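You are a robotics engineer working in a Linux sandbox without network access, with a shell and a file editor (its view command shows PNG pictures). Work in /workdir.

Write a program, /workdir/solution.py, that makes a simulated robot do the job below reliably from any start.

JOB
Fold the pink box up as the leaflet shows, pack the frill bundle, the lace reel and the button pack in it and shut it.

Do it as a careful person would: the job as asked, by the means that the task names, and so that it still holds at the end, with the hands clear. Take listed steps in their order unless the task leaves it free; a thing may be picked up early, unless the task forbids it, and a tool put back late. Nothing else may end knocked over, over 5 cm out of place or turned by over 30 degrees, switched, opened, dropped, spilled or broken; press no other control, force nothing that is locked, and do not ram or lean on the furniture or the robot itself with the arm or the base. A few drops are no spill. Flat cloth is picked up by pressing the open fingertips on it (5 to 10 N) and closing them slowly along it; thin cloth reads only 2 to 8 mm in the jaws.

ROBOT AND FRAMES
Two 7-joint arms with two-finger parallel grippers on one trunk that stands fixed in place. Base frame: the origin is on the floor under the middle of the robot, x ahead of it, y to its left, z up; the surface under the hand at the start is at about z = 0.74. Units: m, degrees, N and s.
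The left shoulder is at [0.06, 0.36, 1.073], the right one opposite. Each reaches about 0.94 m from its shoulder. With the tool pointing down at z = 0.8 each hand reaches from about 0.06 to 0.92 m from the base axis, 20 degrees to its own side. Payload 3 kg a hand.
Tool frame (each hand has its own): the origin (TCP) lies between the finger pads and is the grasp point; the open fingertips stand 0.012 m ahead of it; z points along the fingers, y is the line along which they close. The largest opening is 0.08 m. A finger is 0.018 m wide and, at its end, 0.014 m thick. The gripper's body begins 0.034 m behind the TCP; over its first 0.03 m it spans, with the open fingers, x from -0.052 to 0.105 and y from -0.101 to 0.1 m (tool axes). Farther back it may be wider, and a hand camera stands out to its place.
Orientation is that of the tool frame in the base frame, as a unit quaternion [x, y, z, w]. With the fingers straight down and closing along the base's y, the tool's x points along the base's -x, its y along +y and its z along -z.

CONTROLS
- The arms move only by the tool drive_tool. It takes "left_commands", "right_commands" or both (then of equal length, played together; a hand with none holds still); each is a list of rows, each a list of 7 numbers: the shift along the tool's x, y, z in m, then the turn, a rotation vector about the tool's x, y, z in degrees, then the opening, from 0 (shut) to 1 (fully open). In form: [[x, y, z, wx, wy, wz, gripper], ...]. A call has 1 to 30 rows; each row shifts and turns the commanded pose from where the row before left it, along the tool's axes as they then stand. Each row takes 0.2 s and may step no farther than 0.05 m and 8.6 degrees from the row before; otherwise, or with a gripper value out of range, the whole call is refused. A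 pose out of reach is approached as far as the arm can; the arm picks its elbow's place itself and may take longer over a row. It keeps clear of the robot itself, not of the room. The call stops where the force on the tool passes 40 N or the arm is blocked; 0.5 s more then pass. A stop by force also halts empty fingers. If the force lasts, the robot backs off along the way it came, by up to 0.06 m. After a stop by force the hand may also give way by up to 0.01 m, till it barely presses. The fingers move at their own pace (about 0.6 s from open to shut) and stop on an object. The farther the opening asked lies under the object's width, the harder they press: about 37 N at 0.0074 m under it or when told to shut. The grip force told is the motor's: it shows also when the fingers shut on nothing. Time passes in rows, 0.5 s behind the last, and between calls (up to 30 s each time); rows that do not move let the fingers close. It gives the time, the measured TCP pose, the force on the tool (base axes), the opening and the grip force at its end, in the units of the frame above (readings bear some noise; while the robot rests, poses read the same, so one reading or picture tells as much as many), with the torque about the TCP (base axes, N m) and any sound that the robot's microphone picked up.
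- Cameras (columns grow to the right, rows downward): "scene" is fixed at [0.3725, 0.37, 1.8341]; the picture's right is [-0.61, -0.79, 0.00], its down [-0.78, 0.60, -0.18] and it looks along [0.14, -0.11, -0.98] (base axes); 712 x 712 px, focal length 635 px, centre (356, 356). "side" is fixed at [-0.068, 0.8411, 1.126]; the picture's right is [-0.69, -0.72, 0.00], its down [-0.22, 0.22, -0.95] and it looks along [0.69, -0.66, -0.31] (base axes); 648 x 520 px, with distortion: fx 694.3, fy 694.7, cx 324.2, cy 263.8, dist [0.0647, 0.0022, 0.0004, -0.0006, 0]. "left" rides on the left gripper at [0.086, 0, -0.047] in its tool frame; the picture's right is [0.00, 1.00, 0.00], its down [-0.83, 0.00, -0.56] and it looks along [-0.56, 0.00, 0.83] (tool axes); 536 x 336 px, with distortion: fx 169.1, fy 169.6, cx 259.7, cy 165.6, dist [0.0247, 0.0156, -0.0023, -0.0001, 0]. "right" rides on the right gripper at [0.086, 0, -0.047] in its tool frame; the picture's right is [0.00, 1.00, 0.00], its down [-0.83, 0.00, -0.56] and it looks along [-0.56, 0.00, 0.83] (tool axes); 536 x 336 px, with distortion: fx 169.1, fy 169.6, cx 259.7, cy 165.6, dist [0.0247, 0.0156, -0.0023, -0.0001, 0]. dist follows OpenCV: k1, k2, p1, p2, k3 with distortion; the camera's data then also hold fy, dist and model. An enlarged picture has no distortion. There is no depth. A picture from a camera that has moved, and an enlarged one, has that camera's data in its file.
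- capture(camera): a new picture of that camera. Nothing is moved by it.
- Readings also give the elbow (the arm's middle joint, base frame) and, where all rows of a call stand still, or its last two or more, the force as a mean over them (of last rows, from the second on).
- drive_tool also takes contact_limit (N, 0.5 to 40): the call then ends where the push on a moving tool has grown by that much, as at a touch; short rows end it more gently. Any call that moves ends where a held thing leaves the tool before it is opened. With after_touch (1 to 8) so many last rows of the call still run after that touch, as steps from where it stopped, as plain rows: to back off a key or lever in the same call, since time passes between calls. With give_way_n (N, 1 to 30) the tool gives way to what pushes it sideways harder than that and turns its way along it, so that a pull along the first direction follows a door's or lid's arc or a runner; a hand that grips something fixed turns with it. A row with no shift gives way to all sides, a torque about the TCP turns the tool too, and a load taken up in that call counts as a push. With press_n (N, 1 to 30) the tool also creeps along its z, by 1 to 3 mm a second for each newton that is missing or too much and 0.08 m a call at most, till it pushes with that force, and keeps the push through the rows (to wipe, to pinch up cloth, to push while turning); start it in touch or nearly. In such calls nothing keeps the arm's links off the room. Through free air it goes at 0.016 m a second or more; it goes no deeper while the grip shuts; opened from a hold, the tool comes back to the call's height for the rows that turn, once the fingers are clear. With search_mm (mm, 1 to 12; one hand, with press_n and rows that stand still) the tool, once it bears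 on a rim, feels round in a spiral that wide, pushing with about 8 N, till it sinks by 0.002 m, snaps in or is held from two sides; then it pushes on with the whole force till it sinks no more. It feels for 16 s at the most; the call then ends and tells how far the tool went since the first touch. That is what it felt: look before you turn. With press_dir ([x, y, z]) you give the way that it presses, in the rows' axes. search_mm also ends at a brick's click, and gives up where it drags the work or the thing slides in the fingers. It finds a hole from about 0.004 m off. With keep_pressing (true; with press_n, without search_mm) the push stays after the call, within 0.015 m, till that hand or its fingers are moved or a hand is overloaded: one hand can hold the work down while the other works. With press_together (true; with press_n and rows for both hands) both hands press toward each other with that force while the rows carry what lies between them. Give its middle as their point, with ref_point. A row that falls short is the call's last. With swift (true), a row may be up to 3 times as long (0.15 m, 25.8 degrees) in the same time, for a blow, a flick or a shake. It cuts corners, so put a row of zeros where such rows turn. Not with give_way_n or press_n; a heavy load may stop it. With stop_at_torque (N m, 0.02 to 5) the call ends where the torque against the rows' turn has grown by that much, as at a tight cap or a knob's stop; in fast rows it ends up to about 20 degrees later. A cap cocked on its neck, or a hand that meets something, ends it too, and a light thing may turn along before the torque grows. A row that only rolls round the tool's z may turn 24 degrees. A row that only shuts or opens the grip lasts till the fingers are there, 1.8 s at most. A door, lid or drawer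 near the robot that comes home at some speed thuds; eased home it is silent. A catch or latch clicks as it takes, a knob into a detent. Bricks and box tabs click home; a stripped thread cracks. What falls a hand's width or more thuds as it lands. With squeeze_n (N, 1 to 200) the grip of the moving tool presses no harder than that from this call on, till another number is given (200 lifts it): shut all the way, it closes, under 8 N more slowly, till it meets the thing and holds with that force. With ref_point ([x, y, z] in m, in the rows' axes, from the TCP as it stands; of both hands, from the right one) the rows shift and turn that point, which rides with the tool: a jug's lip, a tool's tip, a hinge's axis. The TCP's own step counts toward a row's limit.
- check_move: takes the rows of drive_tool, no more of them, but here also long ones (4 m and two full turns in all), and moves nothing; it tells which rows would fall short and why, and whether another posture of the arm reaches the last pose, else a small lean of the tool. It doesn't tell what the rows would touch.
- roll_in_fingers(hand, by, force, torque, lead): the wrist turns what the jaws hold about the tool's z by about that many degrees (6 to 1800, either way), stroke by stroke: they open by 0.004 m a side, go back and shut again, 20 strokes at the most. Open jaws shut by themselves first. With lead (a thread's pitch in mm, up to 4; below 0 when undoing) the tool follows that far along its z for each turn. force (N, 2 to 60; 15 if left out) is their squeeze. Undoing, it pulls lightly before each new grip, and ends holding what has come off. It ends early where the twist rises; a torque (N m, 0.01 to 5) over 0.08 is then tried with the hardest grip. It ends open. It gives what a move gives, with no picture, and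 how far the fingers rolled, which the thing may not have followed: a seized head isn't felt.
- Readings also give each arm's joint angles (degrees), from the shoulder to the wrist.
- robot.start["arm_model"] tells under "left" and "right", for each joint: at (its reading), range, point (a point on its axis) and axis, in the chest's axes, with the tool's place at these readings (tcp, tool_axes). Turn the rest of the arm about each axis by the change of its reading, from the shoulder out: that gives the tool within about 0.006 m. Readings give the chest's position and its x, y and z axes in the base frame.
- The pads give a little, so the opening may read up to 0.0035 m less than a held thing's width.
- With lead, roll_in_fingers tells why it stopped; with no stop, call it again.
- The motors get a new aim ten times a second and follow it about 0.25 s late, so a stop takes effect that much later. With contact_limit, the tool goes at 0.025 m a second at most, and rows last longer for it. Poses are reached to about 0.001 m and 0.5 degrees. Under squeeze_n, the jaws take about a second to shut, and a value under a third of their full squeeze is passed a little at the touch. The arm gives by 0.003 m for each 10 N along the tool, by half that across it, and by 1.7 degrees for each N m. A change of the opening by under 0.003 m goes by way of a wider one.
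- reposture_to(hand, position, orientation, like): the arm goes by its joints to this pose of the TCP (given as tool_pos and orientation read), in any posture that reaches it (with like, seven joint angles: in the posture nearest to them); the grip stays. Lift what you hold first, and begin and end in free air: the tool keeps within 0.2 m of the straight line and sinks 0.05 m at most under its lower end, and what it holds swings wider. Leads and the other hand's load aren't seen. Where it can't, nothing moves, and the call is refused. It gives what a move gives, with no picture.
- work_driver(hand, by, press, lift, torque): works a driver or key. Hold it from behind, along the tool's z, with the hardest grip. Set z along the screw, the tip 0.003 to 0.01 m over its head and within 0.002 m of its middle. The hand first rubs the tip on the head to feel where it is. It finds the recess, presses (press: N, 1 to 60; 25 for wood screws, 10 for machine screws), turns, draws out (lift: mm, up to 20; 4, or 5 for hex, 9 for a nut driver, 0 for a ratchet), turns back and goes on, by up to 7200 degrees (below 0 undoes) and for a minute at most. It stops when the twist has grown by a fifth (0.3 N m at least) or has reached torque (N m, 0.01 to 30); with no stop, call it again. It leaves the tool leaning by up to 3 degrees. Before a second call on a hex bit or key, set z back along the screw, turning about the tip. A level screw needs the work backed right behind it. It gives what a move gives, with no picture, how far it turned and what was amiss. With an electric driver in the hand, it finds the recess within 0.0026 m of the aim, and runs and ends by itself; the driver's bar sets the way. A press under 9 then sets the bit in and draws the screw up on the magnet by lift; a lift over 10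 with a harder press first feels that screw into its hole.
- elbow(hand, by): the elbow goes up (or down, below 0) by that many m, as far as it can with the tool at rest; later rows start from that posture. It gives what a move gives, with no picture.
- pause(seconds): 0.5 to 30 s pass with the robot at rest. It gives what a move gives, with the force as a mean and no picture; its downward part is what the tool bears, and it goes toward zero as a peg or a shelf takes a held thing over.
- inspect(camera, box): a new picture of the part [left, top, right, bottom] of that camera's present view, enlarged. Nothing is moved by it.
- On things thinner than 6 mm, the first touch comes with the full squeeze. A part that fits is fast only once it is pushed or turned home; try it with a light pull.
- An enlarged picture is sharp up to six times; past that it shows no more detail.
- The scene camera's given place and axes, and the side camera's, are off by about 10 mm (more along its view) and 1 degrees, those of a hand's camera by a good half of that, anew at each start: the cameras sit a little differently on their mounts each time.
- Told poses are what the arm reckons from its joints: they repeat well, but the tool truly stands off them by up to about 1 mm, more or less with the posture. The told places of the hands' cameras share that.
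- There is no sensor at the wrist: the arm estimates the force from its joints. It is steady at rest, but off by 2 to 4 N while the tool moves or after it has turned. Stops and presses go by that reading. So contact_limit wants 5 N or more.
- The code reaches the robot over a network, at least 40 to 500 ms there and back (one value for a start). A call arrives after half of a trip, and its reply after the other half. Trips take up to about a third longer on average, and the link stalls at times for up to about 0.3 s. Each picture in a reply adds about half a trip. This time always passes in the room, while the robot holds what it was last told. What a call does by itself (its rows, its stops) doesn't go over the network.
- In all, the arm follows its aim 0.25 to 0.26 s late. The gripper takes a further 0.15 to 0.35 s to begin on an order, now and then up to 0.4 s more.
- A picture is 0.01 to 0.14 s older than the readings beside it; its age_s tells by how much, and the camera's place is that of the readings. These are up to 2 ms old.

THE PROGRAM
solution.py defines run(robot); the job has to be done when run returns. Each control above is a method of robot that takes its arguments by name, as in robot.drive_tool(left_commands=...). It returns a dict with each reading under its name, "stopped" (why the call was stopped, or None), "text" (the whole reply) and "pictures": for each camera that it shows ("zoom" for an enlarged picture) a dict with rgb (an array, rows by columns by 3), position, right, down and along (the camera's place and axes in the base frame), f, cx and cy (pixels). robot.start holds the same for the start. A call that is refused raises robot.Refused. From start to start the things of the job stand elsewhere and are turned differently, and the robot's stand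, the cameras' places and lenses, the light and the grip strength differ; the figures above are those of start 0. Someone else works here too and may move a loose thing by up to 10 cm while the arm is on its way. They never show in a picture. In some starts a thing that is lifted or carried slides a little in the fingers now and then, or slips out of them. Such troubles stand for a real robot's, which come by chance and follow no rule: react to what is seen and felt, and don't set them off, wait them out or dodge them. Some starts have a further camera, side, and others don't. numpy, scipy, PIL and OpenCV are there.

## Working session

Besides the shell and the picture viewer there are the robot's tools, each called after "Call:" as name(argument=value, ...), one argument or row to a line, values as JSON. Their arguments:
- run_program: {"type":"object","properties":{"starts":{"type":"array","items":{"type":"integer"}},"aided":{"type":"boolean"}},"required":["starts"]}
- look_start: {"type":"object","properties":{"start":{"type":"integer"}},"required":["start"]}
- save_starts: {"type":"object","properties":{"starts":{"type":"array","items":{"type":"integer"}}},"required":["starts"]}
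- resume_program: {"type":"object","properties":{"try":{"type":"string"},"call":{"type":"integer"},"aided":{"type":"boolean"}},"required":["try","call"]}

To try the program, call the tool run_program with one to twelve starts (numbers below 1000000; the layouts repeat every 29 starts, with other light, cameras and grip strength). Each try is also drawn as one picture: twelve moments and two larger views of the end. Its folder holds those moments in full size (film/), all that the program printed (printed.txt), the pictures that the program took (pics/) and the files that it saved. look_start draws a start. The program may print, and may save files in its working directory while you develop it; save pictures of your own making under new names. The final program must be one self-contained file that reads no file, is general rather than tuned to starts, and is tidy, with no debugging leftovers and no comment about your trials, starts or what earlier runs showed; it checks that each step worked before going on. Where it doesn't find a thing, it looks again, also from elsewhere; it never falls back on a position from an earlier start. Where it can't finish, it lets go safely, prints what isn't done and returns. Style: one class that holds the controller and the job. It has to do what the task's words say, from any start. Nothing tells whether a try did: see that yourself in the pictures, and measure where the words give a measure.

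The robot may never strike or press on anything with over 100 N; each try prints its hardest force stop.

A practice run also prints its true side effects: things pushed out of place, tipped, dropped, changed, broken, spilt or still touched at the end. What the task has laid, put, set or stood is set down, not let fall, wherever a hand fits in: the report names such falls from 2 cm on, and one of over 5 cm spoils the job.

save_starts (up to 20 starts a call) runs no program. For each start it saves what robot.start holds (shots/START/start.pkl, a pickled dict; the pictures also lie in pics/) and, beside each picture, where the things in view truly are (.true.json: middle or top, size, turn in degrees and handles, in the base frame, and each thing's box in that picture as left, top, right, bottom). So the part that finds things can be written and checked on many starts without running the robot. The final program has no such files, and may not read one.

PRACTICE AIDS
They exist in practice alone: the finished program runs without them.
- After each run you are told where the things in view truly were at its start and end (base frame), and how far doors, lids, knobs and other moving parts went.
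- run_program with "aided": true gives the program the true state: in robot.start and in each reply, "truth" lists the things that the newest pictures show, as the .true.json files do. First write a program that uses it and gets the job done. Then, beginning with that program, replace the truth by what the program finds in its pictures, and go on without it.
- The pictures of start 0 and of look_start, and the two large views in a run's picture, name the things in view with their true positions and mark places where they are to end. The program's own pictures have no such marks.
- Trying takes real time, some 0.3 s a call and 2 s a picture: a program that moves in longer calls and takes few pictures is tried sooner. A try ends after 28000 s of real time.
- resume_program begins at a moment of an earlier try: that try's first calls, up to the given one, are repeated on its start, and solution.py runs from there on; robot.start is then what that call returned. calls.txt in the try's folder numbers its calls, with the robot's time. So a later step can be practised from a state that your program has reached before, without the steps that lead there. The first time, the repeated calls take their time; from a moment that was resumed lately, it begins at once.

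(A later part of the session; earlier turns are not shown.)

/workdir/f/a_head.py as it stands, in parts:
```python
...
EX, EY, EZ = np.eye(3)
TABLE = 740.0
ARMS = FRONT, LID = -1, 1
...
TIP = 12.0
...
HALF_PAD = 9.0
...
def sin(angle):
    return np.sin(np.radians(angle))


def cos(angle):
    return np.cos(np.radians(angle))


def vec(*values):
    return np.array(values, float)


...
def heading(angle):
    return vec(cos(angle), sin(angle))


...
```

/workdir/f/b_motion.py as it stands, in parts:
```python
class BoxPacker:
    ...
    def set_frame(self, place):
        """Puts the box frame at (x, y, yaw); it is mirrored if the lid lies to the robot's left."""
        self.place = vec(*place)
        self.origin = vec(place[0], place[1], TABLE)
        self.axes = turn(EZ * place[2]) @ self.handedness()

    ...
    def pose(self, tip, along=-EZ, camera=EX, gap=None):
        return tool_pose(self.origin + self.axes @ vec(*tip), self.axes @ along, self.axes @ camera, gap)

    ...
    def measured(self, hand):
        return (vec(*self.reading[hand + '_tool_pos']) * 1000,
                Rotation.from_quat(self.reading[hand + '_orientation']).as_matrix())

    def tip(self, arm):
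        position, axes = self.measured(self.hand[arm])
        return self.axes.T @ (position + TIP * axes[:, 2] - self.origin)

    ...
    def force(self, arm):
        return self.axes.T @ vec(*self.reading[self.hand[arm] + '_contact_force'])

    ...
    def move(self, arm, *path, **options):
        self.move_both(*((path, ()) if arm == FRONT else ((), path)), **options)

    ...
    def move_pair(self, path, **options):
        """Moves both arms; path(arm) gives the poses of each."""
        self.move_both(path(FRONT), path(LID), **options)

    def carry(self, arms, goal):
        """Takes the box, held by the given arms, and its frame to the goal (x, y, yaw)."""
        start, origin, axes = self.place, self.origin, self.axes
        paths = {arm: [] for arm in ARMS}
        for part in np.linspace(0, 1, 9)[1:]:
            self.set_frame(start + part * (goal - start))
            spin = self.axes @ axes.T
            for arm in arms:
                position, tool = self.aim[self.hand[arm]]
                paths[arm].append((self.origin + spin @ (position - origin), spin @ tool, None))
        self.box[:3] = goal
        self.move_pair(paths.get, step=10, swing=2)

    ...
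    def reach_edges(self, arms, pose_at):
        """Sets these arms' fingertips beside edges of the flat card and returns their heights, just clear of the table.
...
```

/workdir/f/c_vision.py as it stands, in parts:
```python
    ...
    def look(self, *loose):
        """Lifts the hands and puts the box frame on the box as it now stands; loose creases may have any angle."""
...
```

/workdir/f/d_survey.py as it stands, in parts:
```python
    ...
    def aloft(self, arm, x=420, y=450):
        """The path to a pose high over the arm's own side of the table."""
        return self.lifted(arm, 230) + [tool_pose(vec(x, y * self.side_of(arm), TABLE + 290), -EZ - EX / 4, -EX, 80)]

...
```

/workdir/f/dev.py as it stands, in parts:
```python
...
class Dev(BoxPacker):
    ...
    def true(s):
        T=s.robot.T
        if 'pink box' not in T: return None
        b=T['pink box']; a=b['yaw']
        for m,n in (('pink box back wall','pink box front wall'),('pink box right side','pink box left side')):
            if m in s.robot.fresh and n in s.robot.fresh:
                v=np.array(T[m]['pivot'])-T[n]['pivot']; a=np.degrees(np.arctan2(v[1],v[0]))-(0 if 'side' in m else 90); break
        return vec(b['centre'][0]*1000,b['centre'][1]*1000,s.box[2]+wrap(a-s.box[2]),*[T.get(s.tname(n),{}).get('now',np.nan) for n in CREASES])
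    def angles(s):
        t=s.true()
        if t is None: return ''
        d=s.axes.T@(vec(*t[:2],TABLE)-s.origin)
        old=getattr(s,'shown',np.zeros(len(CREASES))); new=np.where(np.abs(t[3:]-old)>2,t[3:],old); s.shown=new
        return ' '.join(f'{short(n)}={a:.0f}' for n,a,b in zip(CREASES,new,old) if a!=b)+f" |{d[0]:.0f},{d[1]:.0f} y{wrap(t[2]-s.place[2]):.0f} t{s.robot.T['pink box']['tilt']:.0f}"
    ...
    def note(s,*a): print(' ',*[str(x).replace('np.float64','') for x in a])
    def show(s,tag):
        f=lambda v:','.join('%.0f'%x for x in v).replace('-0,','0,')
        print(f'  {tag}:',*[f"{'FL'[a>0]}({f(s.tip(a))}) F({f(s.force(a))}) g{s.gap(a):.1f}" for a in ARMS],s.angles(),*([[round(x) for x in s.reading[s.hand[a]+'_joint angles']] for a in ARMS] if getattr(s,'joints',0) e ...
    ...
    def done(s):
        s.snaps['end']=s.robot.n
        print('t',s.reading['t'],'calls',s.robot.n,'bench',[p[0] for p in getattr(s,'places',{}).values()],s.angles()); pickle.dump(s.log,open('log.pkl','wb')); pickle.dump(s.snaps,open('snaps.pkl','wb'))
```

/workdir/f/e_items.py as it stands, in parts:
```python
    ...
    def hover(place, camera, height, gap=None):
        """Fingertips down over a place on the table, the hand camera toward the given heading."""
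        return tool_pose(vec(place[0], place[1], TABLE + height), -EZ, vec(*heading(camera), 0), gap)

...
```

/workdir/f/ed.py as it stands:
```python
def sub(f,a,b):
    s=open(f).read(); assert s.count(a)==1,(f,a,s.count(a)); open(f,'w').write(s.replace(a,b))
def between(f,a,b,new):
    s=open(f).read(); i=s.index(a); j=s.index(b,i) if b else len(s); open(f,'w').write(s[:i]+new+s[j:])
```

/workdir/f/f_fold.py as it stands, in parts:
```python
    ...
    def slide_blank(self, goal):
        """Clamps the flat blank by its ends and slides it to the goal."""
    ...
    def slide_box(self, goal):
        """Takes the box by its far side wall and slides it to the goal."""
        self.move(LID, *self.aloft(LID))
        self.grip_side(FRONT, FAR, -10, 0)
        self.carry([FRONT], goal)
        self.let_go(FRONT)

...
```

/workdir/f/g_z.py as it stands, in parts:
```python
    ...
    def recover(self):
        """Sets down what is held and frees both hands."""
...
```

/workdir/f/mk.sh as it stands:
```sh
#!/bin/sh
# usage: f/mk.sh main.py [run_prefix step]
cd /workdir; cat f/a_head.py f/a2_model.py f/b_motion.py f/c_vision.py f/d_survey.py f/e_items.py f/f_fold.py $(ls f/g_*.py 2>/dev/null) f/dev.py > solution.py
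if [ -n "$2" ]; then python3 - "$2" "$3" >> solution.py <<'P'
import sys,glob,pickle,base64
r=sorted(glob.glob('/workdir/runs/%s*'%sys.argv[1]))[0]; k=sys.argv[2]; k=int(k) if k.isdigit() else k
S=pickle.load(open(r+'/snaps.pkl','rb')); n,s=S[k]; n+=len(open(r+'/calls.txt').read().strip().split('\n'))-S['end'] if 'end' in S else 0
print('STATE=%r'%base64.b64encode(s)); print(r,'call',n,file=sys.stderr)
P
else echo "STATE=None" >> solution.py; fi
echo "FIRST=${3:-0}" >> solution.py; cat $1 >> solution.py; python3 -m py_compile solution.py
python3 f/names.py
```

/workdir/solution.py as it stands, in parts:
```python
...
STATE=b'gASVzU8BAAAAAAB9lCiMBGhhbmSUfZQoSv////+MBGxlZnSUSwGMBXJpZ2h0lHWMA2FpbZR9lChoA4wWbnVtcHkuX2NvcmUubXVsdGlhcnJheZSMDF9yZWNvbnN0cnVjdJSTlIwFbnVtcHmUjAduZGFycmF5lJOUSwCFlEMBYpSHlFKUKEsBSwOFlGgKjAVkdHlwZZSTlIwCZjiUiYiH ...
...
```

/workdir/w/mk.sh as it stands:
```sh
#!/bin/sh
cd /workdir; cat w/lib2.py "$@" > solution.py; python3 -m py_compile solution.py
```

Call:
resume_program(
  try="072_start2",
  call=31,
  aided=true,
)

```text
start 2: the program ran to its end; ended at 88 s after 27 calls; force stops 0; side effects: none; picture: runs/075_start2/film.png
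truly, at the start (base frame, m): pink box middle [0.623, 0.076, 0.741], turned -167.0 degrees; frill bundle middle [0.584, 0.382, 0.75], turned -86.0 degrees; pink box inside top [0.623, 0.074, 0.743], turned -167.0 degrees; lace reel middle [0.452, -0.215, 0.75], turned 50.0 degrees; button pack middle [0.633, -0.432, 0.75], turned -31.0 degrees; pink box right lid wing middle [0.558, -0.16, 0.741], turned to 0.0 degrees (shut 90.0, open 0.0); pink box right back ear middle [0.523, -0.058, 0.741], turned to 0.0 degrees (shut 90.0, open 0.0); pink box lid middle [0.672, -0.13, 0.741], turned to 0.0 degrees (shut 90.0, open 0.0); pink box lid flap middle [0.694, -0.226, 0.741], turned to 0.0 degrees (shut 90.0, open 0.0); pink box back wall middle [0.648, -0.03, 0.741], turned to -0.0 degrees (shut 90.0, open 0.0); pink box inner wall middle [0.584, 0.239, 0.741], turned to -0.0 degrees (shut 90.0, open 0.0); pink box wall top middle [0.591, 0.21, 0.741], turned to -0.0 degrees (shut 90.0, open 0.0); pink box right side middle [0.498, 0.046, 0.741], turned to 0.0 degrees (shut 90.0, open 0.0); pink box front wall middle [0.598, 0.181, 0.741], turned to -0.0 degrees (shut 90.0, open 0.0); pink box right front ear middle [0.474, 0.151, 0.741], turned to -0.0 degrees (shut 90.0, open 0.0); pink box left front ear middle [0.723, 0.21, 0.741], turned to -0.0 degrees (shut 90.0, open 0.0)
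truly, at the end (base frame, m): pink box middle [0.569, 0.055, 0.742], turned -173.0 degrees; frill bundle middle [0.584, 0.382, 0.75], turned -86.0 degrees; pink box inside top [0.57, 0.053, 0.743], turned -173.0 degrees; lace reel middle [0.501, -0.38, 0.75], turned 50.0 degrees; button pack middle [0.633, -0.432, 0.75], turned -31.0 degrees; pink box inner wall middle [0.55, 0.221, 0.742], turned to 0.5 degrees (shut 90.0, open 0.0); pink box wall top middle [0.553, 0.192, 0.742], turned to 0.3 degrees (shut 90.0, open 0.0); pink box front wall middle [0.557, 0.162, 0.742], turned to -0.0 degrees (shut 90.0, open 0.0); pink box lid flap middle [0.605, -0.253, 0.742], turned to 0.4 degrees (shut 90.0, open 0.0); pink box right front ear middle [0.43, 0.147, 0.742], turned to 0.0 degrees (shut 90.0, open 0.0); pink box right lid wing middle [0.477, -0.172, 0.742], turned to 0.0 degrees (shut 90.0, open 0.0); pink box lid middle [0.594, -0.155, 0.742], turned to -0.0 degrees (shut 90.0, open 0.0); pink box left front ear middle [0.684, 0.176, 0.742], turned to 0.0 degrees (shut 90.0, open 0.0); pink box right side middle [0.442, 0.04, 0.742], turned to 0.1 degrees (shut 90.0, open 0.0); pink box left side middle [0.697, 0.069, 0.742], turned to 0.2 degrees (shut 90.0, open 0.0); pink box right back ear middle [0.455, -0.067, 0.742], turned to 0.1 degrees (shut 90.0, open 0.0)
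truly, parts that move: pink box right lid wing turns from 90 (shut) to 0 (open) degrees: 0 at the start, 0 to 0 on the way, 0 at the end; pink box right back ear turns from 90 (shut) to 0 (open) degrees: 0 at the start, 0 to 0.1 on the way, 0.1 at the end; pink box lid turns from 90 (shut) to 0 (open) degrees: 0 at the start, 0 to 1.1 on the way, -0 at the end; pink box lid flap turns from 90 (shut) to 0 (open) degrees: 0 at the start, 0 to 0.4 on the way, 0.4 at the end; pink box back wall turns from 90 (shut) to 0 (open) degrees: -0 at the start, -0 to 0.1 on the way, 0 at the end; pink box inner wall turns from 90 (shut) to 0 (open) degrees: -0 at the start, -0 to 0.6 on the way, 0.5 at the end; pink box wall top turns from 90 (shut) to 0 (open) degrees: -0 at the start, -0 to 0.7 on the way, 0.3 at the end; pink box right side turns from 90 (shut) to 0 (open) degrees: 0 at the start, 0 to 0.1 on the way, 0.1 at the end
  lifted: F(0,-205,5) F(1,-11,-1) g79.9 L(1,340,6) F(2,9,4) g79.9  |-1,-1 y-0 t0
[622.1  74.8 193.6] [515.  30. 180.]
  0.06: F(1,-205,5) F(2,-12,0) g79.9 L(0,340,7) F(2,9,3) g79.9  |-1,-1 y-0 t0
      [36, 34, -22, 127, 4, 27, -64] [ 273.   244.  1291.9]
  0.12: F(0,-205,6) F(3,-11,1) g79.9 L(0,340,6) F(1,9,4) g79.9  |-1,-1 y-0 t0
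      [36, 34, -22, 128, 3, 26, -64] [ 270.9  243.8 1293.2]
  0.19: F(1,-205,5) F(3,-12,1) g79.9 L(0,340,7) F(1,8,2) g79.9  |-1,-0 y-0 t0
      [37, 33, -22, 129, 3, 26, -64] [ 269.2  242.9 1294.9]
  0.25: F(1,-205,6) F(3,-12,2) g79.9 L(0,340,7) F(0,7,2) g79.9  |-1,-1 y-0 t0
      [37, 33, -22, 130, 2, 25, -64] [ 266.8  242.  1296.9]
  0.31: F(1,-205,5) F(3,-12,1) g79.9 L(0,340,7) F(1,8,3) g79.9  |-1,-1 y-0 t0
      [38, 33, -22, 131, 2, 24, -64] [ 265.1  241.9 1298.1]
  0.38: F(1,-205,6) F(2,-13,0) g79.9 L(0,340,7) F(1,9,3) g79.9  |-0,-1 y-0 t0
      [38, 32, -22, 131, 1, 24, -64] [ 262.9  240.9 1298.9]
  0.44: F(1,-205,6) F(3,-12,1) g79.9 L(0,340,7) F(0,9,3) g79.9  |-1,-1 y0 t0
      [38, 32, -22, 132, 1, 24, -64] [ 261.1  241.  1301. ]
  0.50: F(1,-201,7) F(2,-5,1) g79.9 L(0,336,6) F(1,2,3) g79.9  |-1,-3 y-0 t0
      [38, 32, -21, 132, 1, 24, -65] [ 260.   241.  1302.1]
  0.56: F(0,-202,6) F(2,-5,1) g79.9 L(1,337,7) F(0,2,3) g79.9  |-8,-5 y1 t0
      [38, 31, -21, 133, 1, 23, -65] [ 257.8  240.9 1304.1]
  0.62: F(0,-202,6) F(2,-5,1) g79.9 L(0,337,6) F(0,2,2) g79.9  |-14,-7 y2 t0
      [39, 31, -22, 134, 0, 22, -65] [ 256.   239.1 1305.1]
  0.69: F(1,-202,6) F(2,-5,0) g79.9 L(1,337,6) F(1,3,2) g79.9  |-21,-9 y2 t0
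      [40, 30, -21, 134, 0, 22, -65] [ 253.9  239.  1306.1]
  0.75: F(1,-202,6) F(3,-5,0) g79.9 L(0,337,6) F(1,4,3) g79.9  |-28,-12 y3 t0
      [40, 30, -21, 135, -1, 22, -65] [ 252.   237.8 1306.9]
  0.81: F(0,-202,7) F(4,-4,0) g79.9 L(0,337,6) F(2,2,5) g79.9  |-35,-15 y4 t0
      [40, 30, -21, 136, -1, 21, -65] [ 249.9  237.9 1308.9]
  0.88: F(1,-202,6) F(3,-5,1) g79.9 L(0,337,6) F(1,2,4) g79.9  |-41,-18 y5 t0
      [41, 30, -21, 136, -2, 21, -65] [ 248.1  237.  1309.9]
  0.94: F(1,-202,6) F(4,-5,1) g79.9 L(0,337,7) F(2,2,4) g79.9  |-48,-21 y6 t0
      [41, 29, -21, 137, -2, 20, -65] [ 247.2  236.1 1311. ]
  1.00: F(1,-201,7) F(3,-5,1) g79.9 L(0,337,7) F(2,2,4) g79.9  |-54,-25 y7 t0
      [42, 29, -21, 137, -3, 20, -65] [ 245.1  236.  1311.9]
t 87.7 calls 27 bench [np.float64(515.0), np.float64(515.0), np.float64(515.0)]  |-54,-25 y7 t0
```

```bash
cd /workdir/f; cat > m2.py <<'E'
class D(Dev): pass
def run(robot):
    d=D(robot,STATE); print(d.edge)
    try:
        d.move(LID,*d.aloft(LID))
        for x in (455,435,425,415,405,395,385):
            d.move(FRONT,d.hover((x,300),180,25,0)); d.move(FRONT,d.hover((x,300),180,4,0),step=5); d.move(FRONT,d.hover((x,300),180,-2,0),step=1,still=3)
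            p,a=d.measured('left'); print(x,np.round(p[2]+TIP*a[2,2]-TABLE,2),d.reading['left_contact_force'])
            d.move(FRONT,d.hover((x,300),180,25,0))
        d.move(FRONT,d.hover((425,300),90,20,80),still=3); d.robot.inspect(camera='left',box=[130,60,400,230])
    except RuntimeError as e: print(e)
    d.done()
E
./mk.sh f/m2.py 072_start2 2
```

```text
/workdir/runs/072_start2 call 31
```

Call:
resume_program(
  try="072_start2",
  call=31,
  aided=true,
)

```text
start 2: the program ran to its end; ended at 101 s after 31 calls; force stops 0; side effects: none; picture: runs/076_start2/film.png
truly, at the start (base frame, m): pink box middle [0.623, 0.076, 0.741], turned -167.0 degrees; frill bundle middle [0.584, 0.382, 0.75], turned -86.0 degrees; pink box inside top [0.623, 0.074, 0.743], turned -167.0 degrees; lace reel middle [0.452, -0.215, 0.75], turned 50.0 degrees; button pack middle [0.633, -0.432, 0.75], turned -31.0 degrees; pink box right lid wing middle [0.558, -0.16, 0.741], turned to 0.0 degrees (shut 90.0, open 0.0); pink box right back ear middle [0.523, -0.058, 0.741], turned to 0.0 degrees (shut 90.0, open 0.0); pink box lid middle [0.672, -0.13, 0.741], turned to 0.0 degrees (shut 90.0, open 0.0); pink box lid flap middle [0.694, -0.226, 0.741], turned to 0.0 degrees (shut 90.0, open 0.0); pink box back wall middle [0.648, -0.03, 0.741], turned to -0.0 degrees (shut 90.0, open 0.0); pink box inner wall middle [0.584, 0.239, 0.741], turned to -0.0 degrees (shut 90.0, open 0.0); pink box wall top middle [0.591, 0.21, 0.741], turned to -0.0 degrees (shut 90.0, open 0.0); pink box right side middle [0.498, 0.046, 0.741], turned to 0.0 degrees (shut 90.0, open 0.0); pink box front wall middle [0.598, 0.181, 0.741], turned to -0.0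 degrees (shut 90.0, open 0.0); pink box right front ear middle [0.474, 0.151, 0.741], turned to -0.0 degrees (shut 90.0, open 0.0); pink box left front ear middle [0.723, 0.21, 0.741], turned to -0.0 degrees (shut 90.0, open 0.0)
truly, at the end (base frame, m): pink box middle [0.623, 0.076, 0.741], turned -167.0 degrees; frill bundle middle [0.584, 0.382, 0.75], turned -86.0 degrees; pink box inside top [0.623, 0.074, 0.743], turned -167.0 degrees; lace reel middle [0.501, -0.38, 0.75], turned 50.0 degrees; button pack middle [0.633, -0.432, 0.75], turned -31.0 degrees; pink box right front ear middle [0.474, 0.151, 0.741], turned to -0.0 degrees (shut 90.0, open 0.0); pink box inner wall middle [0.584, 0.239, 0.741], turned to -0.0 degrees (shut 90.0, open 0.0); pink box wall top middle [0.591, 0.21, 0.741], turned to -0.0 degrees (shut 90.0, open 0.0); pink box front wall middle [0.598, 0.181, 0.741], turned to -0.0 degrees (shut 90.0, open 0.0); pink box right side middle [0.498, 0.046, 0.741], turned to 0.0 degrees (shut 90.0, open 0.0); pink box left front ear middle [0.723, 0.21, 0.741], turned to -0.0 degrees (shut 90.0, open 0.0); pink box right back ear middle [0.523, -0.058, 0.741], turned to 0.0 degrees (shut 90.0, open 0.0); pink box left side middle [0.748, 0.105, 0.741], turned to 0.0 degrees (shut 90.0, open 0.0); pink box back wall middle [0.648, -0.03, 0.741], turned to -0.0 degrees (shut 90.0, open 0.0); pink box right lid wing middle [0.558, -0.16, 0.741], turned to 0.0 degrees (shut 90.0, open 0.0); pink scarf middle [0.845, 0.459, 0.758], its own corners [[0.884, 0.434, 0.741], [0.945, 0.54, 0.741], [0.75, 0.552, 0.741], [0.716, 0.391, 0.741]], 37% lying open
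truly, parts that move: pink box right lid wing turns from 90 (shut) to 0 (open) degrees: 0 at the start, 0 to 0 on the way, 0 at the end; pink box right back ear turns from 90 (shut) to 0 (open) degrees: 0 at the start, 0 to 0 on the way, 0 at the end; pink box lid turns from 90 (shut) to 0 (open) degrees: 0 at the start, 0 to 0 on the way, 0 at the end; pink box lid flap turns from 90 (shut) to 0 (open) degrees: 0 at the start, 0 to 0 on the way, 0 at the end; pink box back wall turns from 90 (shut) to 0 (open) degrees: -0 at the start, -0 to -0 on the way, -0 at the end; pink box inner wall turns from 90 (shut) to 0 (open) degrees: -0 at the start, -0 to -0 on the way, -0 at the end; pink box wall top turns from 90 (shut) to 0 (open) degrees: -0 at the start, -0 to -0 on the way, -0 at the end; pink box right side turns from 90 (shut) to 0 (open) degrees: 0 at the start, 0 to 0 on the way, 0 at the end
395.0
455 0.5 [-1.3, 0.6, 6.6]
435 0.1 [-1.2, 0.7, 6.3]
425 0.2 [-1.5, -0.8, 5.4]
415 0.3 [-2.2, 0.2, 4.5]
405 0.4 [-1.1, -0.1, 5.3]
395 0.4 [-2.1, -0.9, 5.1]
385 -1.1 [-0.1, -0.5, -0.2]
t 100.2 calls 31 bench [np.float64(515.0), np.float64(515.0), np.float64(515.0)]  |-2,-1 y-0 t0
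```

```bash
cd /workdir/f; cat > m2.py <<'E'
class D(Dev):
    def carry(s,arms,goal):
        s.show('lifted'); print(s.place,goal)
        start=s.place.copy()
        origin,axes=s.origin,s.axes; held={a:s.aim[s.hand[a]] for a in arms}
        for part in np.linspace(0,1,9)[1:]:
            s.set_frame(start+part*(goal-start)); spin=s.axes@axes.T
            s.move_pair(lambda a:[(s.origin+spin@(held[a][0]-origin),spin@held[a][1],None)],step=10,swing=2)
            s.show('%.2f'%part)
        s.box[:3]=goal
def run(robot):
    d=D(robot,STATE)
    try:
        d.slide_blank(vec(600,-20,180)); d.slide_blank(vec(515,30,180))
    except RuntimeError as e: print(e)
    d.done()
E
./mk.sh f/m2.py 072_start2 2
```

```text
/workdir/runs/072_start2 call 31
```

Call:
resume_program(
  try="072_start2",
  call=31,
  aided=true,
)

```text
start 2: the program ran to its end; ended at 106 s after 38 calls; force stops 0; side effects: none; picture: runs/077_start2/film.png
truly, at the start (base frame, m): pink box middle [0.623, 0.076, 0.741], turned -167.0 degrees; frill bundle middle [0.584, 0.382, 0.75], turned -86.0 degrees; pink box inside top [0.623, 0.074, 0.743], turned -167.0 degrees; lace reel middle [0.452, -0.215, 0.75], turned 50.0 degrees; button pack middle [0.633, -0.432, 0.75], turned -31.0 degrees; pink box right lid wing middle [0.558, -0.16, 0.741], turned to 0.0 degrees (shut 90.0, open 0.0); pink box right back ear middle [0.523, -0.058, 0.741], turned to 0.0 degrees (shut 90.0, open 0.0); pink box lid middle [0.672, -0.13, 0.741], turned to 0.0 degrees (shut 90.0, open 0.0); pink box lid flap middle [0.694, -0.226, 0.741], turned to 0.0 degrees (shut 90.0, open 0.0); pink box back wall middle [0.648, -0.03, 0.741], turned to -0.0 degrees (shut 90.0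, open 0.0); pink box inner wall middle [0.584, 0.239, 0.741], turned to -0.0 degrees (shut 90.0, open 0.0); pink box wall top middle [0.591, 0.21, 0.741], turned to -0.0 degrees (shut 90.0, open 0.0); pink box right side middle [0.498, 0.046, 0.741], turned to 0.0 degrees (shut 90.0, open 0.0); pink box front wall middle [0.598, 0.181, 0.741], turned to -0.0 degrees (shut 90.0, open 0.0); pink box right front ear middle [0.474, 0.151, 0.741], turned to -0.0 degrees (shut 90.0, open 0.0); pink box left front ear middle [0.723, 0.21, 0.741], turned to -0.0 degrees (shut 90.0, open 0.0)
truly, at the end (base frame, m): pink box middle [0.516, 0.031, 0.742], turned 180.0 degrees; frill bundle middle [0.584, 0.382, 0.75], turned -86.0 degrees; pink box inside top [0.516, 0.029, 0.743], turned 180.0 degrees; lace reel middle [0.501, -0.38, 0.75], turned 50.0 degrees; button pack middle [0.633, -0.432, 0.75], turned -31.0 degrees; pink box lid flap middle [0.515, -0.279, 0.742], turned to 0.2 degrees (shut 90.0, open 0.0); pink box inner wall middle [0.517, 0.198, 0.743], turned to 0.5 degrees (shut 90.0, open 0.0); pink box wall top middle [0.517, 0.169, 0.742], turned to 0.6 degrees (shut 90.0, open 0.0); pink box front wall middle [0.517, 0.139, 0.742], turned to 0.6 degrees (shut 90.0, open 0.0); pink box lid middle [0.515, -0.181, 0.741], turned to 0.0 degrees (shut 90.0, open 0.0); pink box right front ear middle [0.389, 0.139, 0.742], turned to 0.0 degrees (shut 90.0, open 0.0); pink box left front ear middle [0.645, 0.137, 0.742], turned to 0.0 degrees (shut 90.0, open 0.0); pink box left lid wing middle [0.633, -0.185, 0.742], turned to 0.0 degrees (shut 90.0, open 0.0); pink box right lid wing middle [0.398, -0.184, 0.742], turned to 0.0 degrees (shut 90.0, open 0.0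); pink box back wall middle [0.516, -0.078, 0.742], turned to -0.0 degrees (shut 90.0, open 0.0); pink box right side middle [0.388, 0.031, 0.742], turned to 0.1 degrees (shut 90.0, open 0.0)
truly, parts that move: pink box right lid wing turns from 90 (shut) to 0 (open) degrees: 0 at the start, 0 to 0 on the way, 0 at the end; pink box right back ear turns from 90 (shut) to 0 (open) degrees: 0 at the start, 0 to 0 on the way, 0 at the end; pink box lid turns from 90 (shut) to 0 (open) degrees: 0 at the start, 0 to 0.9 on the way, 0 at the end; pink box lid flap turns from 90 (shut) to 0 (open) degrees: 0 at the start, 0 to 0.2 on the way, 0.2 at the end; pink box back wall turns from 90 (shut) to 0 (open) degrees: -0 at the start, -0 to 0.1 on the way, -0 at the end; pink box inner wall turns from 90 (shut) to 0 (open) degrees: -0 at the start, -0 to 0.6 on the way, 0.5 at the end; pink box wall top turns from 90 (shut) to 0 (open) degrees: -0 at the start, -0 to 0.7 on the way, 0.6 at the end; pink box right side turns from 90 (shut) to 0 (open) degrees: 0 at the start, 0 to 0.1 on the way, 0.1 at the end
  lifted: F(0,-205,6) F(1,-11,-0) g79.9 L(1,340,6) F(2,9,4) g79.9  |-1,-1 y-0 t0
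[622.1  74.8 193.6] [600. -20. 180.]
  0.12: F(1,-205,5) F(3,-12,1) g79.9 L(1,340,6) F(2,9,3) g79.9  |-1,-1 y-0 t0
  0.25: F(1,-205,6) F(3,-12,2) g79.9 L(0,340,6) F(0,8,5) g79.9  |-1,-1 y0 t0
  0.38: F(1,-205,6) F(3,-11,1) g79.9 L(1,340,7) F(1,7,3) g79.9  |-0,-1 y-0 t0
  0.50: F(1,-205,5) F(2,-12,1) g79.9 L(0,339,6) F(0,7,2) g79.9  |-1,-1 y-0 t0
  0.62: F(1,-205,6) F(4,-11,1) g79.9 L(1,340,6) F(1,6,3) g79.9  |-1,-1 y-0 t0
  0.75: F(1,-201,7) F(3,-5,-0) g79.9 L(0,336,7) F(3,2,5) g79.9  |-4,-7 y1 t0
  0.88: F(1,-201,7) F(3,-4,0) g79.9 L(1,337,7) F(2,1,3) g79.9  |-7,-19 y3 t0
  1.00: F(1,-202,7) F(3,-6,1) g79.9 L(0,336,6) F(0,0,4) g79.9  |-9,-31 y5 t0
  lifted: F(0,-205,6) F(3,-11,1) g79.9 L(1,340,6) F(0,8,1) g79.9  |-1,-0 y-0 t0
[607.7   9.6 184.7] [515.  30. 180.]
  0.12: F(1,-205,6) F(2,-11,0) g79.9 L(0,340,6) F(-1,9,1) g79.9  |-1,-1 y-0 t0
  0.25: F(1,-205,6) F(4,-12,1) g79.9 L(1,340,6) F(-1,7,-0) g79.9  |-0,-0 y-0 t0
  0.38: F(1,-205,6) F(3,-11,0) g79.9 L(0,340,6) F(-2,6,2) g79.9  |-1,-1 y-0 t0
  0.50: F(1,-205,5) F(2,-11,0) g79.9 L(1,340,6) F(0,7,2) g79.9  |-1,-1 y-0 t0
  0.62: F(1,-205,6) F(3,-11,0) g79.9 L(0,340,6) F(0,7,3) g79.9  |-1,-1 y-0 t0
  0.75: F(1,-205,5) F(4,-11,1) g79.9 L(0,340,6) F(-1,10,3) g79.9  |-1,-1 y-0 t0
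  0.88: F(1,-205,6) F(4,-10,2) g79.9 L(0,340,6) F(0,10,3) g79.9  |-1,-1 y-0 t0
  1.00: F(1,-205,6) F(4,-11,1) g79.9 L(1,340,6) F(1,10,3) g79.9  |0,-1 y-0 t0
t 105.8 calls 38 bench [np.float64(515.0), np.float64(515.0), np.float64(515.0)]  |-1,-1 y-0 t0
```

```bash
cd /workdir; grep -il "drag\|press_n" -r --include=*.py --include=*.txt . 2>/dev/null | grep -v "^./runs" | head -20; grep -l "press_n" runs/*/solution.py | head; ls; grep -n -A16 "def slide" f/old_fold.txt | head -60
```

```text
./w/e2.py
./w/e4.py
./w/e1.py
./w/e3.py
./w/e8.py
./w/lib.py
./w/lib2.py
./w/e7.py
runs/004_start12/solution.py
runs/005_start12/solution.py
runs/006_start12/solution.py
runs/007_start12/solution.py
runs/008_start12/solution.py
runs/009_start12/solution.py
runs/010_start12/solution.py
runs/011_start12/solution.py
runs/012_start12/solution.py
runs/013_start12/solution.py
__pycache__
f
pics
runs
shots
solution.py
start0
w
26:    def slide_blank(self):
27-        """Clamps the flat blank between the hands and slides it square in front of the robot."""
28-        self.look()
29-        goal, ends = self.places['walls'], {FRONT: -196.3 - HALF_PAD, LID: 331.5 + HALF_PAD}
30-
31-        def at(arm, height, clear=12):
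32-            return self.pose((0, ends[arm] + arm * clear, height), camera=arm * EY, gap=80)
33-
34-        self.move_pair(lambda arm: [at(arm, 90), at(arm, 25)])
35-        heights = self.feel_table(at)
36-        self.move_pair(lambda arm: [at(arm, heights[arm], clear) for clear in (9, 6, 4, 3, 2, 1, 0, -1)], still=1)
37-        self.carry(ARMS, goal, 2)
38-        self.move_pair(lambda arm: [at(arm, heights[arm], 8)], step=4)
39-        self.look()
40-        if np.linalg.norm(self.place[:2] - goal[:2]) > 25 or abs(wrap(self.place[2] - goal[2])) > 6:
41-            raise RuntimeError('the blank did not follow the hands')
42-
```

```bash
cd /workdir; head -40 w/e1.py
```

```text
def run(robot):
    d=Dev(robot,(0.527,0.117,181.0))
    d.go(left=[(*d.W((175,-20,150),DOWN),0.5),(*d.W((175,-20,20),DOWN),0.5)],right=[(*d.W((0,240,200),DOWN),0),(*d.W((0,240,15),DOWN),0)],tag='above')
    d.zoom('side',(120,0,40),170)
    d.go(right=[d.W((0,240,-5),DOWN)],step=2,contact_limit=6,tag='touch lid')
    print(d.last['text'])
    d.go(right=[d.cmd['right']],still=5,press_n=20,keep_pressing=True,tag='press')
    print(d.last['text'])
    d.go(left=[d.W((175,-20,-5),DOWN)],step=2,contact_limit=6,tag='touch table')
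    d.zoom('side',(160,-20,15),60)
    z=d.tip('left')[2]
    for dz in (0,0.5,1,1.5,2):
        d.go(left=[d.W((175,-20,z+dz),DOWN)],still=2,tag='rel')
    d.show('both')
```

```bash
cd /workdir/f; cat > m2.py <<'E'
class D(Dev):
    def slide(s,goal,dz,clamp):
        def at(arm, height, clear):
            out, up = vec((196.7 if arm == FRONT else 331.9) + clear, height) + HALF_PAD * heading(12)
            return s.pose((0, arm * out, up), vec(0, arm * sin(12), -cos(12)), arm * EY, 80)
        t=s.true(); s.box[:3]=t[:3]; s.set_frame(t[:3])
        heights = s.reach_edges(ARMS, at)
        s.move_pair(lambda arm: [at(arm, heights[arm]+dz, 8),at(arm, heights[arm]+dz, clamp)], step=1.2, still=1)
        z=lambda: [round(s.tip(a)[2]-HALF_PAD*sin(12),1) for a in ARMS]
        z0=z(); f0=[s.force(a) for a in ARMS]
        s.carry(ARMS, goal)
        s.note(dz,clamp,'h',[round(heights[a],1) for a in ARMS],z0,z(),*f0,*[s.force(a) for a in ARMS],s.angles())
        s.move_pair(lambda arm: [at(arm, heights[arm]+dz, 8),at(arm, 40, 8)], step=8)
def run(robot):
    d=D(robot,STATE); d.look()
    G=[vec(515,30,180),vec(600,90,200),vec(520,0,175),vec(590,100,160)]
    for k,(dz,c) in enumerate([(0,-2)]*4+[(-1.5,-2)]*4+[(0,-3.5)]*2+[(-2.5,-2)]*2):
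        try: d.slide(G[k%4],dz,c)
        except RuntimeError as e: print(e); d.recover(); d.look()
    d.done()
E
./mk.sh f/m2.py 072_start2 2
```

```text
/workdir/runs/072_start2 call 31
```

Call:
resume_program(
  try="072_start2",
  call=31,
  aided=true,
)

```text
start 2: the program ran to its end; ended at 334 s after 148 calls; force stops 6, the hardest at 40 N; side effects: none; picture: runs/078_start2/film.png
truly, at the start (base frame, m): pink box middle [0.623, 0.076, 0.741], turned -167.0 degrees; frill bundle middle [0.584, 0.382, 0.75], turned -86.0 degrees; pink box inside top [0.623, 0.074, 0.743], turned -167.0 degrees; lace reel middle [0.452, -0.215, 0.75], turned 50.0 degrees; button pack middle [0.633, -0.432, 0.75], turned -31.0 degrees; pink box right lid wing middle [0.558, -0.16, 0.741], turned to 0.0 degrees (shut 90.0, open 0.0); pink box right back ear middle [0.523, -0.058, 0.741], turned to 0.0 degrees (shut 90.0, open 0.0); pink box lid middle [0.672, -0.13, 0.741], turned to 0.0 degrees (shut 90.0, open 0.0); pink box lid flap middle [0.694, -0.226, 0.741], turned to 0.0 degrees (shut 90.0, open 0.0); pink box back wall middle [0.648, -0.03, 0.741], turned to -0.0 degrees (shut 90.0, open 0.0); pink box inner wall middle [0.584, 0.239, 0.741], turned to -0.0 degrees (shut 90.0, open 0.0); pink box wall top middle [0.591, 0.21, 0.741], turned to -0.0 degrees (shut 90.0, open 0.0); pink box right side middle [0.498, 0.046, 0.741], turned to 0.0 degrees (shut 90.0, open 0.0); pink box front wall middle [0.598, 0.181, 0.741], turned to -0.0 degrees (shut 90.0, open 0.0); pink box right front ear middle [0.474, 0.151, 0.741], turned to -0.0 degrees (shut 90.0, open 0.0); pink box left front ear middle [0.723, 0.21, 0.741], turned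 to -0.0 degrees (shut 90.0, open 0.0)
truly, at the end (base frame, m): pink box middle [0.594, 0.092, 0.742], turned -173.0 degrees; frill bundle middle [0.584, 0.382, 0.75], turned -86.0 degrees; pink box inside top [0.594, 0.091, 0.743], turned -173.0 degrees; lace reel middle [0.459, -0.464, 0.75], turned 49.0 degrees; button pack middle [0.633, -0.432, 0.75], turned -31.0 degrees; pink box right lid wing middle [0.505, -0.136, 0.742], turned to 0.1 degrees (shut 90.0, open 0.0); pink box left front ear middle [0.707, 0.216, 0.742], turned to -0.1 degrees (shut 90.0, open 0.0); pink box inner wall middle [0.572, 0.258, 0.742], turned to 1.1 degrees (shut 90.0, open 0.0); pink box wall top middle [0.576, 0.229, 0.742], turned to 0.9 degrees (shut 90.0, open 0.0); pink box front wall middle [0.579, 0.2, 0.742], turned to -0.3 degrees (shut 90.0, open 0.0); pink box right back ear middle [0.481, -0.031, 0.742], turned to 1.3 degrees (shut 90.0, open 0.0); pink box lid middle [0.621, -0.117, 0.742], turned to -0.2 degrees (shut 90.0, open 0.0); pink box lid flap middle [0.634, -0.215, 0.741], turned to 0.0 degrees (shut 90.0, open 0.0); pink box back wall middle [0.608, -0.015, 0.742], turned to 0.2 degrees (shut 90.0, open 0.0); pink box left side middle [0.721, 0.109, 0.742], turned to 0.1 degrees (shut 90.0, open 0.0); pink box right side middle [0.466, 0.076, 0.742], turned to 0.1 degrees (shut 90.0, open 0.0)
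truly, parts that move: pink box right lid wing turns from 90 (shut) to 0 (open) degrees: 0 at the start, 0 to 0.1 on the way, 0.1 at the end; pink box right back ear turns from 90 (shut) to 0 (open) degrees: 0 at the start, 0 to 1.3 on the way, 1.3 at the end; pink box lid turns from 90 (shut) to 0 (open) degrees: 0 at the start, -0.2 to 1.5 on the way, -0.2 at the end; pink box lid flap turns from 90 (shut) to 0 (open) degrees: 0 at the start, -0.1 to 0.1 on the way, 0 at the end; pink box back wall turns from 90 (shut) to 0 (open) degrees: -0 at the start, -0 to 1.5 on the way, 0.2 at the end; pink box inner wall turns from 90 (shut) to 0 (open) degrees: -0 at the start, -0 to 1.7 on the way, 1.1 at the end; pink box wall top turns from 90 (shut) to 0 (open) degrees: -0 at the start, -0 to 2 on the way, 0.9 at the end; pink box right side turns from 90 (shut) to 0 (open) degrees: 0 at the start, 0 to 0.1 on the way, 0.1 at the end
  0 -2 h [(0.9), (1.0)] [(1.7), (1.4)] [(1.3), (3.2)] [ 1.  -9.2  0.8] [2.8 8.7 4.4] [ 3.6 -4.8  1.5] [-2.3  0.4  8. ]  |-26,32 y3 t0
  0 -2 h [(1.0), (0.9)] [(1.3), (1.1)] [(1.1), (0.9)] [ 2.6 -9.1  1.7] [0.6 6.6 4.2] [ 2.5 -5.3  2.9] [3.5 3.4 4.9]  |68,-3 y-2 t0
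  0 -2 h [(0.9), (0.9)] [(1.5), (1.4)] [(0.7), (1.3)] [ 0.1 -8.5  1. ] [2.4 7.1 3.5] [  4.3 -10.    2.2] [-2.2  5.7  5. ]  |0,-1 y0 t0
  0 -2 h [(0.9), (0.9)] [(1.1), (1.1)] [(1.5), (0.4)] [ 4.3 -8.9  1.9] [1.4 4.  3.2] [ 6.7 -7.5  1. ] [0.4 7.9 5.6]  |0,0 y-0 t0
  STOP 42: F(-139,-262,2) F(4,-6,3) g79.9 L(42,254,2) F(3,2,8) g79.5  |-71,-68 y-19 t0
    []
stopped in row 3 (right hand): the force on the tool passed its limit at 40 N (the readings are from after the stop); the commanded pose is now the measured one
  STOP 58: F(-109,-181,2) F(2,-7,2) g79.9 L(208,264,3) F(1,0,3) g79.9  |10,-14 y-35 t0
    []
stopped in row 5 (right hand): the force on the tool passed its limit at 40 N (the readings are from after the stop); the commanded pose is now the measured one
  STOP 75: F(-82,-299,2) F(5,-6,3) g79.9 L(4,240,2) F(0,3,5) g79.5  |-51,-97 y-10 t0
    []
stopped in row 3 (right hand): the force on the tool passed its limit at 40 N (the readings are from after the stop); the commanded pose is now the measured one
  STOP 91: F(4,-204,2) F(7,-5,4) g79.9 L(-5,342,2) F(3,4,4) g79.5  |2,1 y1 t0
    []
stopped in row 8 (left hand): the force on the tool passed its limit at 40 N (the readings are from after the stop); the commanded pose is now the measured one
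  0 -3.5 h [(0.7), (0.9)] [(0.5), (0.6)] [(0.3), (0.9)] [  5.8 -10.8   1. ] [-0.2  9.8  5.9] [  1.9 -13.2   0.2] [ 3.2 10.1  2.2]  |0,-1 y0 t0
  0 -3.5 h [(0.8), (0.9)] [(0.5), (1.3)] [(0.3), (1.3)] [  3.8 -11.3   3.1] [3.6 9.3 4.2] [  2.1 -13.    2.8] [3.1 9.3 4.6]  |1,-0 y-0 t0
  STOP 123: F(15,-282,2) F(3,-4,1) g79.9 L(-206,218,2) F(2,4,6) g79.5  |-66,-94 y24 t0
    []
stopped in row 3 (left hand): the force on the tool passed its limit at 40 N (the readings are from after the stop); the commanded pose is now the measured one
  STOP 139: F(87,-177,2) F(8,-4,5) g79.5 L(-162,309,2) F(5,5,8) g79.5  |-6,6 y28 t0
    []
stopped in row 9 (left hand): the force on the tool passed its limit at 40 N (the readings are from after the stop); the commanded pose is now the measured one
t 333.2 calls 148 bench [np.float64(515.0), np.float64(515.0), np.float64(515.0)]  |-1,-0 y-0 t0
```

```bash
cd /workdir/f; python3 - <<'E'
from ed import *
sub('b_motion.py','def carry(self, arms, goal):','def carry(self, arms, goal, step):')
sub('b_motion.py','self.move_pair(paths.get, step=10, swing=2)','self.move_pair(paths.get, step=step, swing=2)')
sub('f_fold.py','self.carry([FRONT], goal)','self.carry([FRONT], goal, 10)')
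E
cat > m2.py <<'E'
class D(Dev):
    def slide(s,goal,dz,clamp,lean,step):
        def at(arm, height, clear):
            out, up = vec((196.7 if arm == FRONT else 331.9) + clear, height) + HALF_PAD * heading(lean)
            return s.pose((0, arm * out, up), vec(0, arm * sin(lean), -cos(lean)), arm * EY, 80)
        t=s.true(); s.box[:3]=t[:3]; s.set_frame(t[:3])
        heights = s.reach_edges(ARMS, at)
        s.move_pair(lambda arm: [at(arm, heights[arm]+dz, 8),at(arm, heights[arm]+dz, clamp)], step=1.2, still=1)
        z=lambda: [round(s.tip(a)[2]-HALF_PAD*sin(lean),1) for a in ARMS]
        z0=z(); f0=[s.force(a) for a in ARMS]
        s.carry(ARMS, goal,step)
        s.note(dz,clamp,lean,step,z0,z(),*f0,*[s.force(a) for a in ARMS],s.angles())
        s.move_pair(lambda arm: [at(arm, heights[arm]+dz, 8),at(arm, 40, 8)], step=8)
def run(robot):
    d=D(robot,STATE); d.look()
    G=[vec(515,30,180),vec(600,90,200),vec(520,0,175),vec(590,100,160)]
    for k,a in enumerate([(0,-3.5,5,2.5)]*4+[(-1.5,-3.5,5,2.5)]*3+[(-1.5,-3.5,5,1.5)]*2+[(-1.5,-3.5,12,2.5)]*2):
        try: d.slide(G[k%4],*a)
        except RuntimeError as e: print(a,str(e)[:50]); d.recover(); d.look()
    d.done()
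E
./mk.sh f/m2.py 072_start2 2
```

```text
/workdir/runs/072_start2 call 31
```

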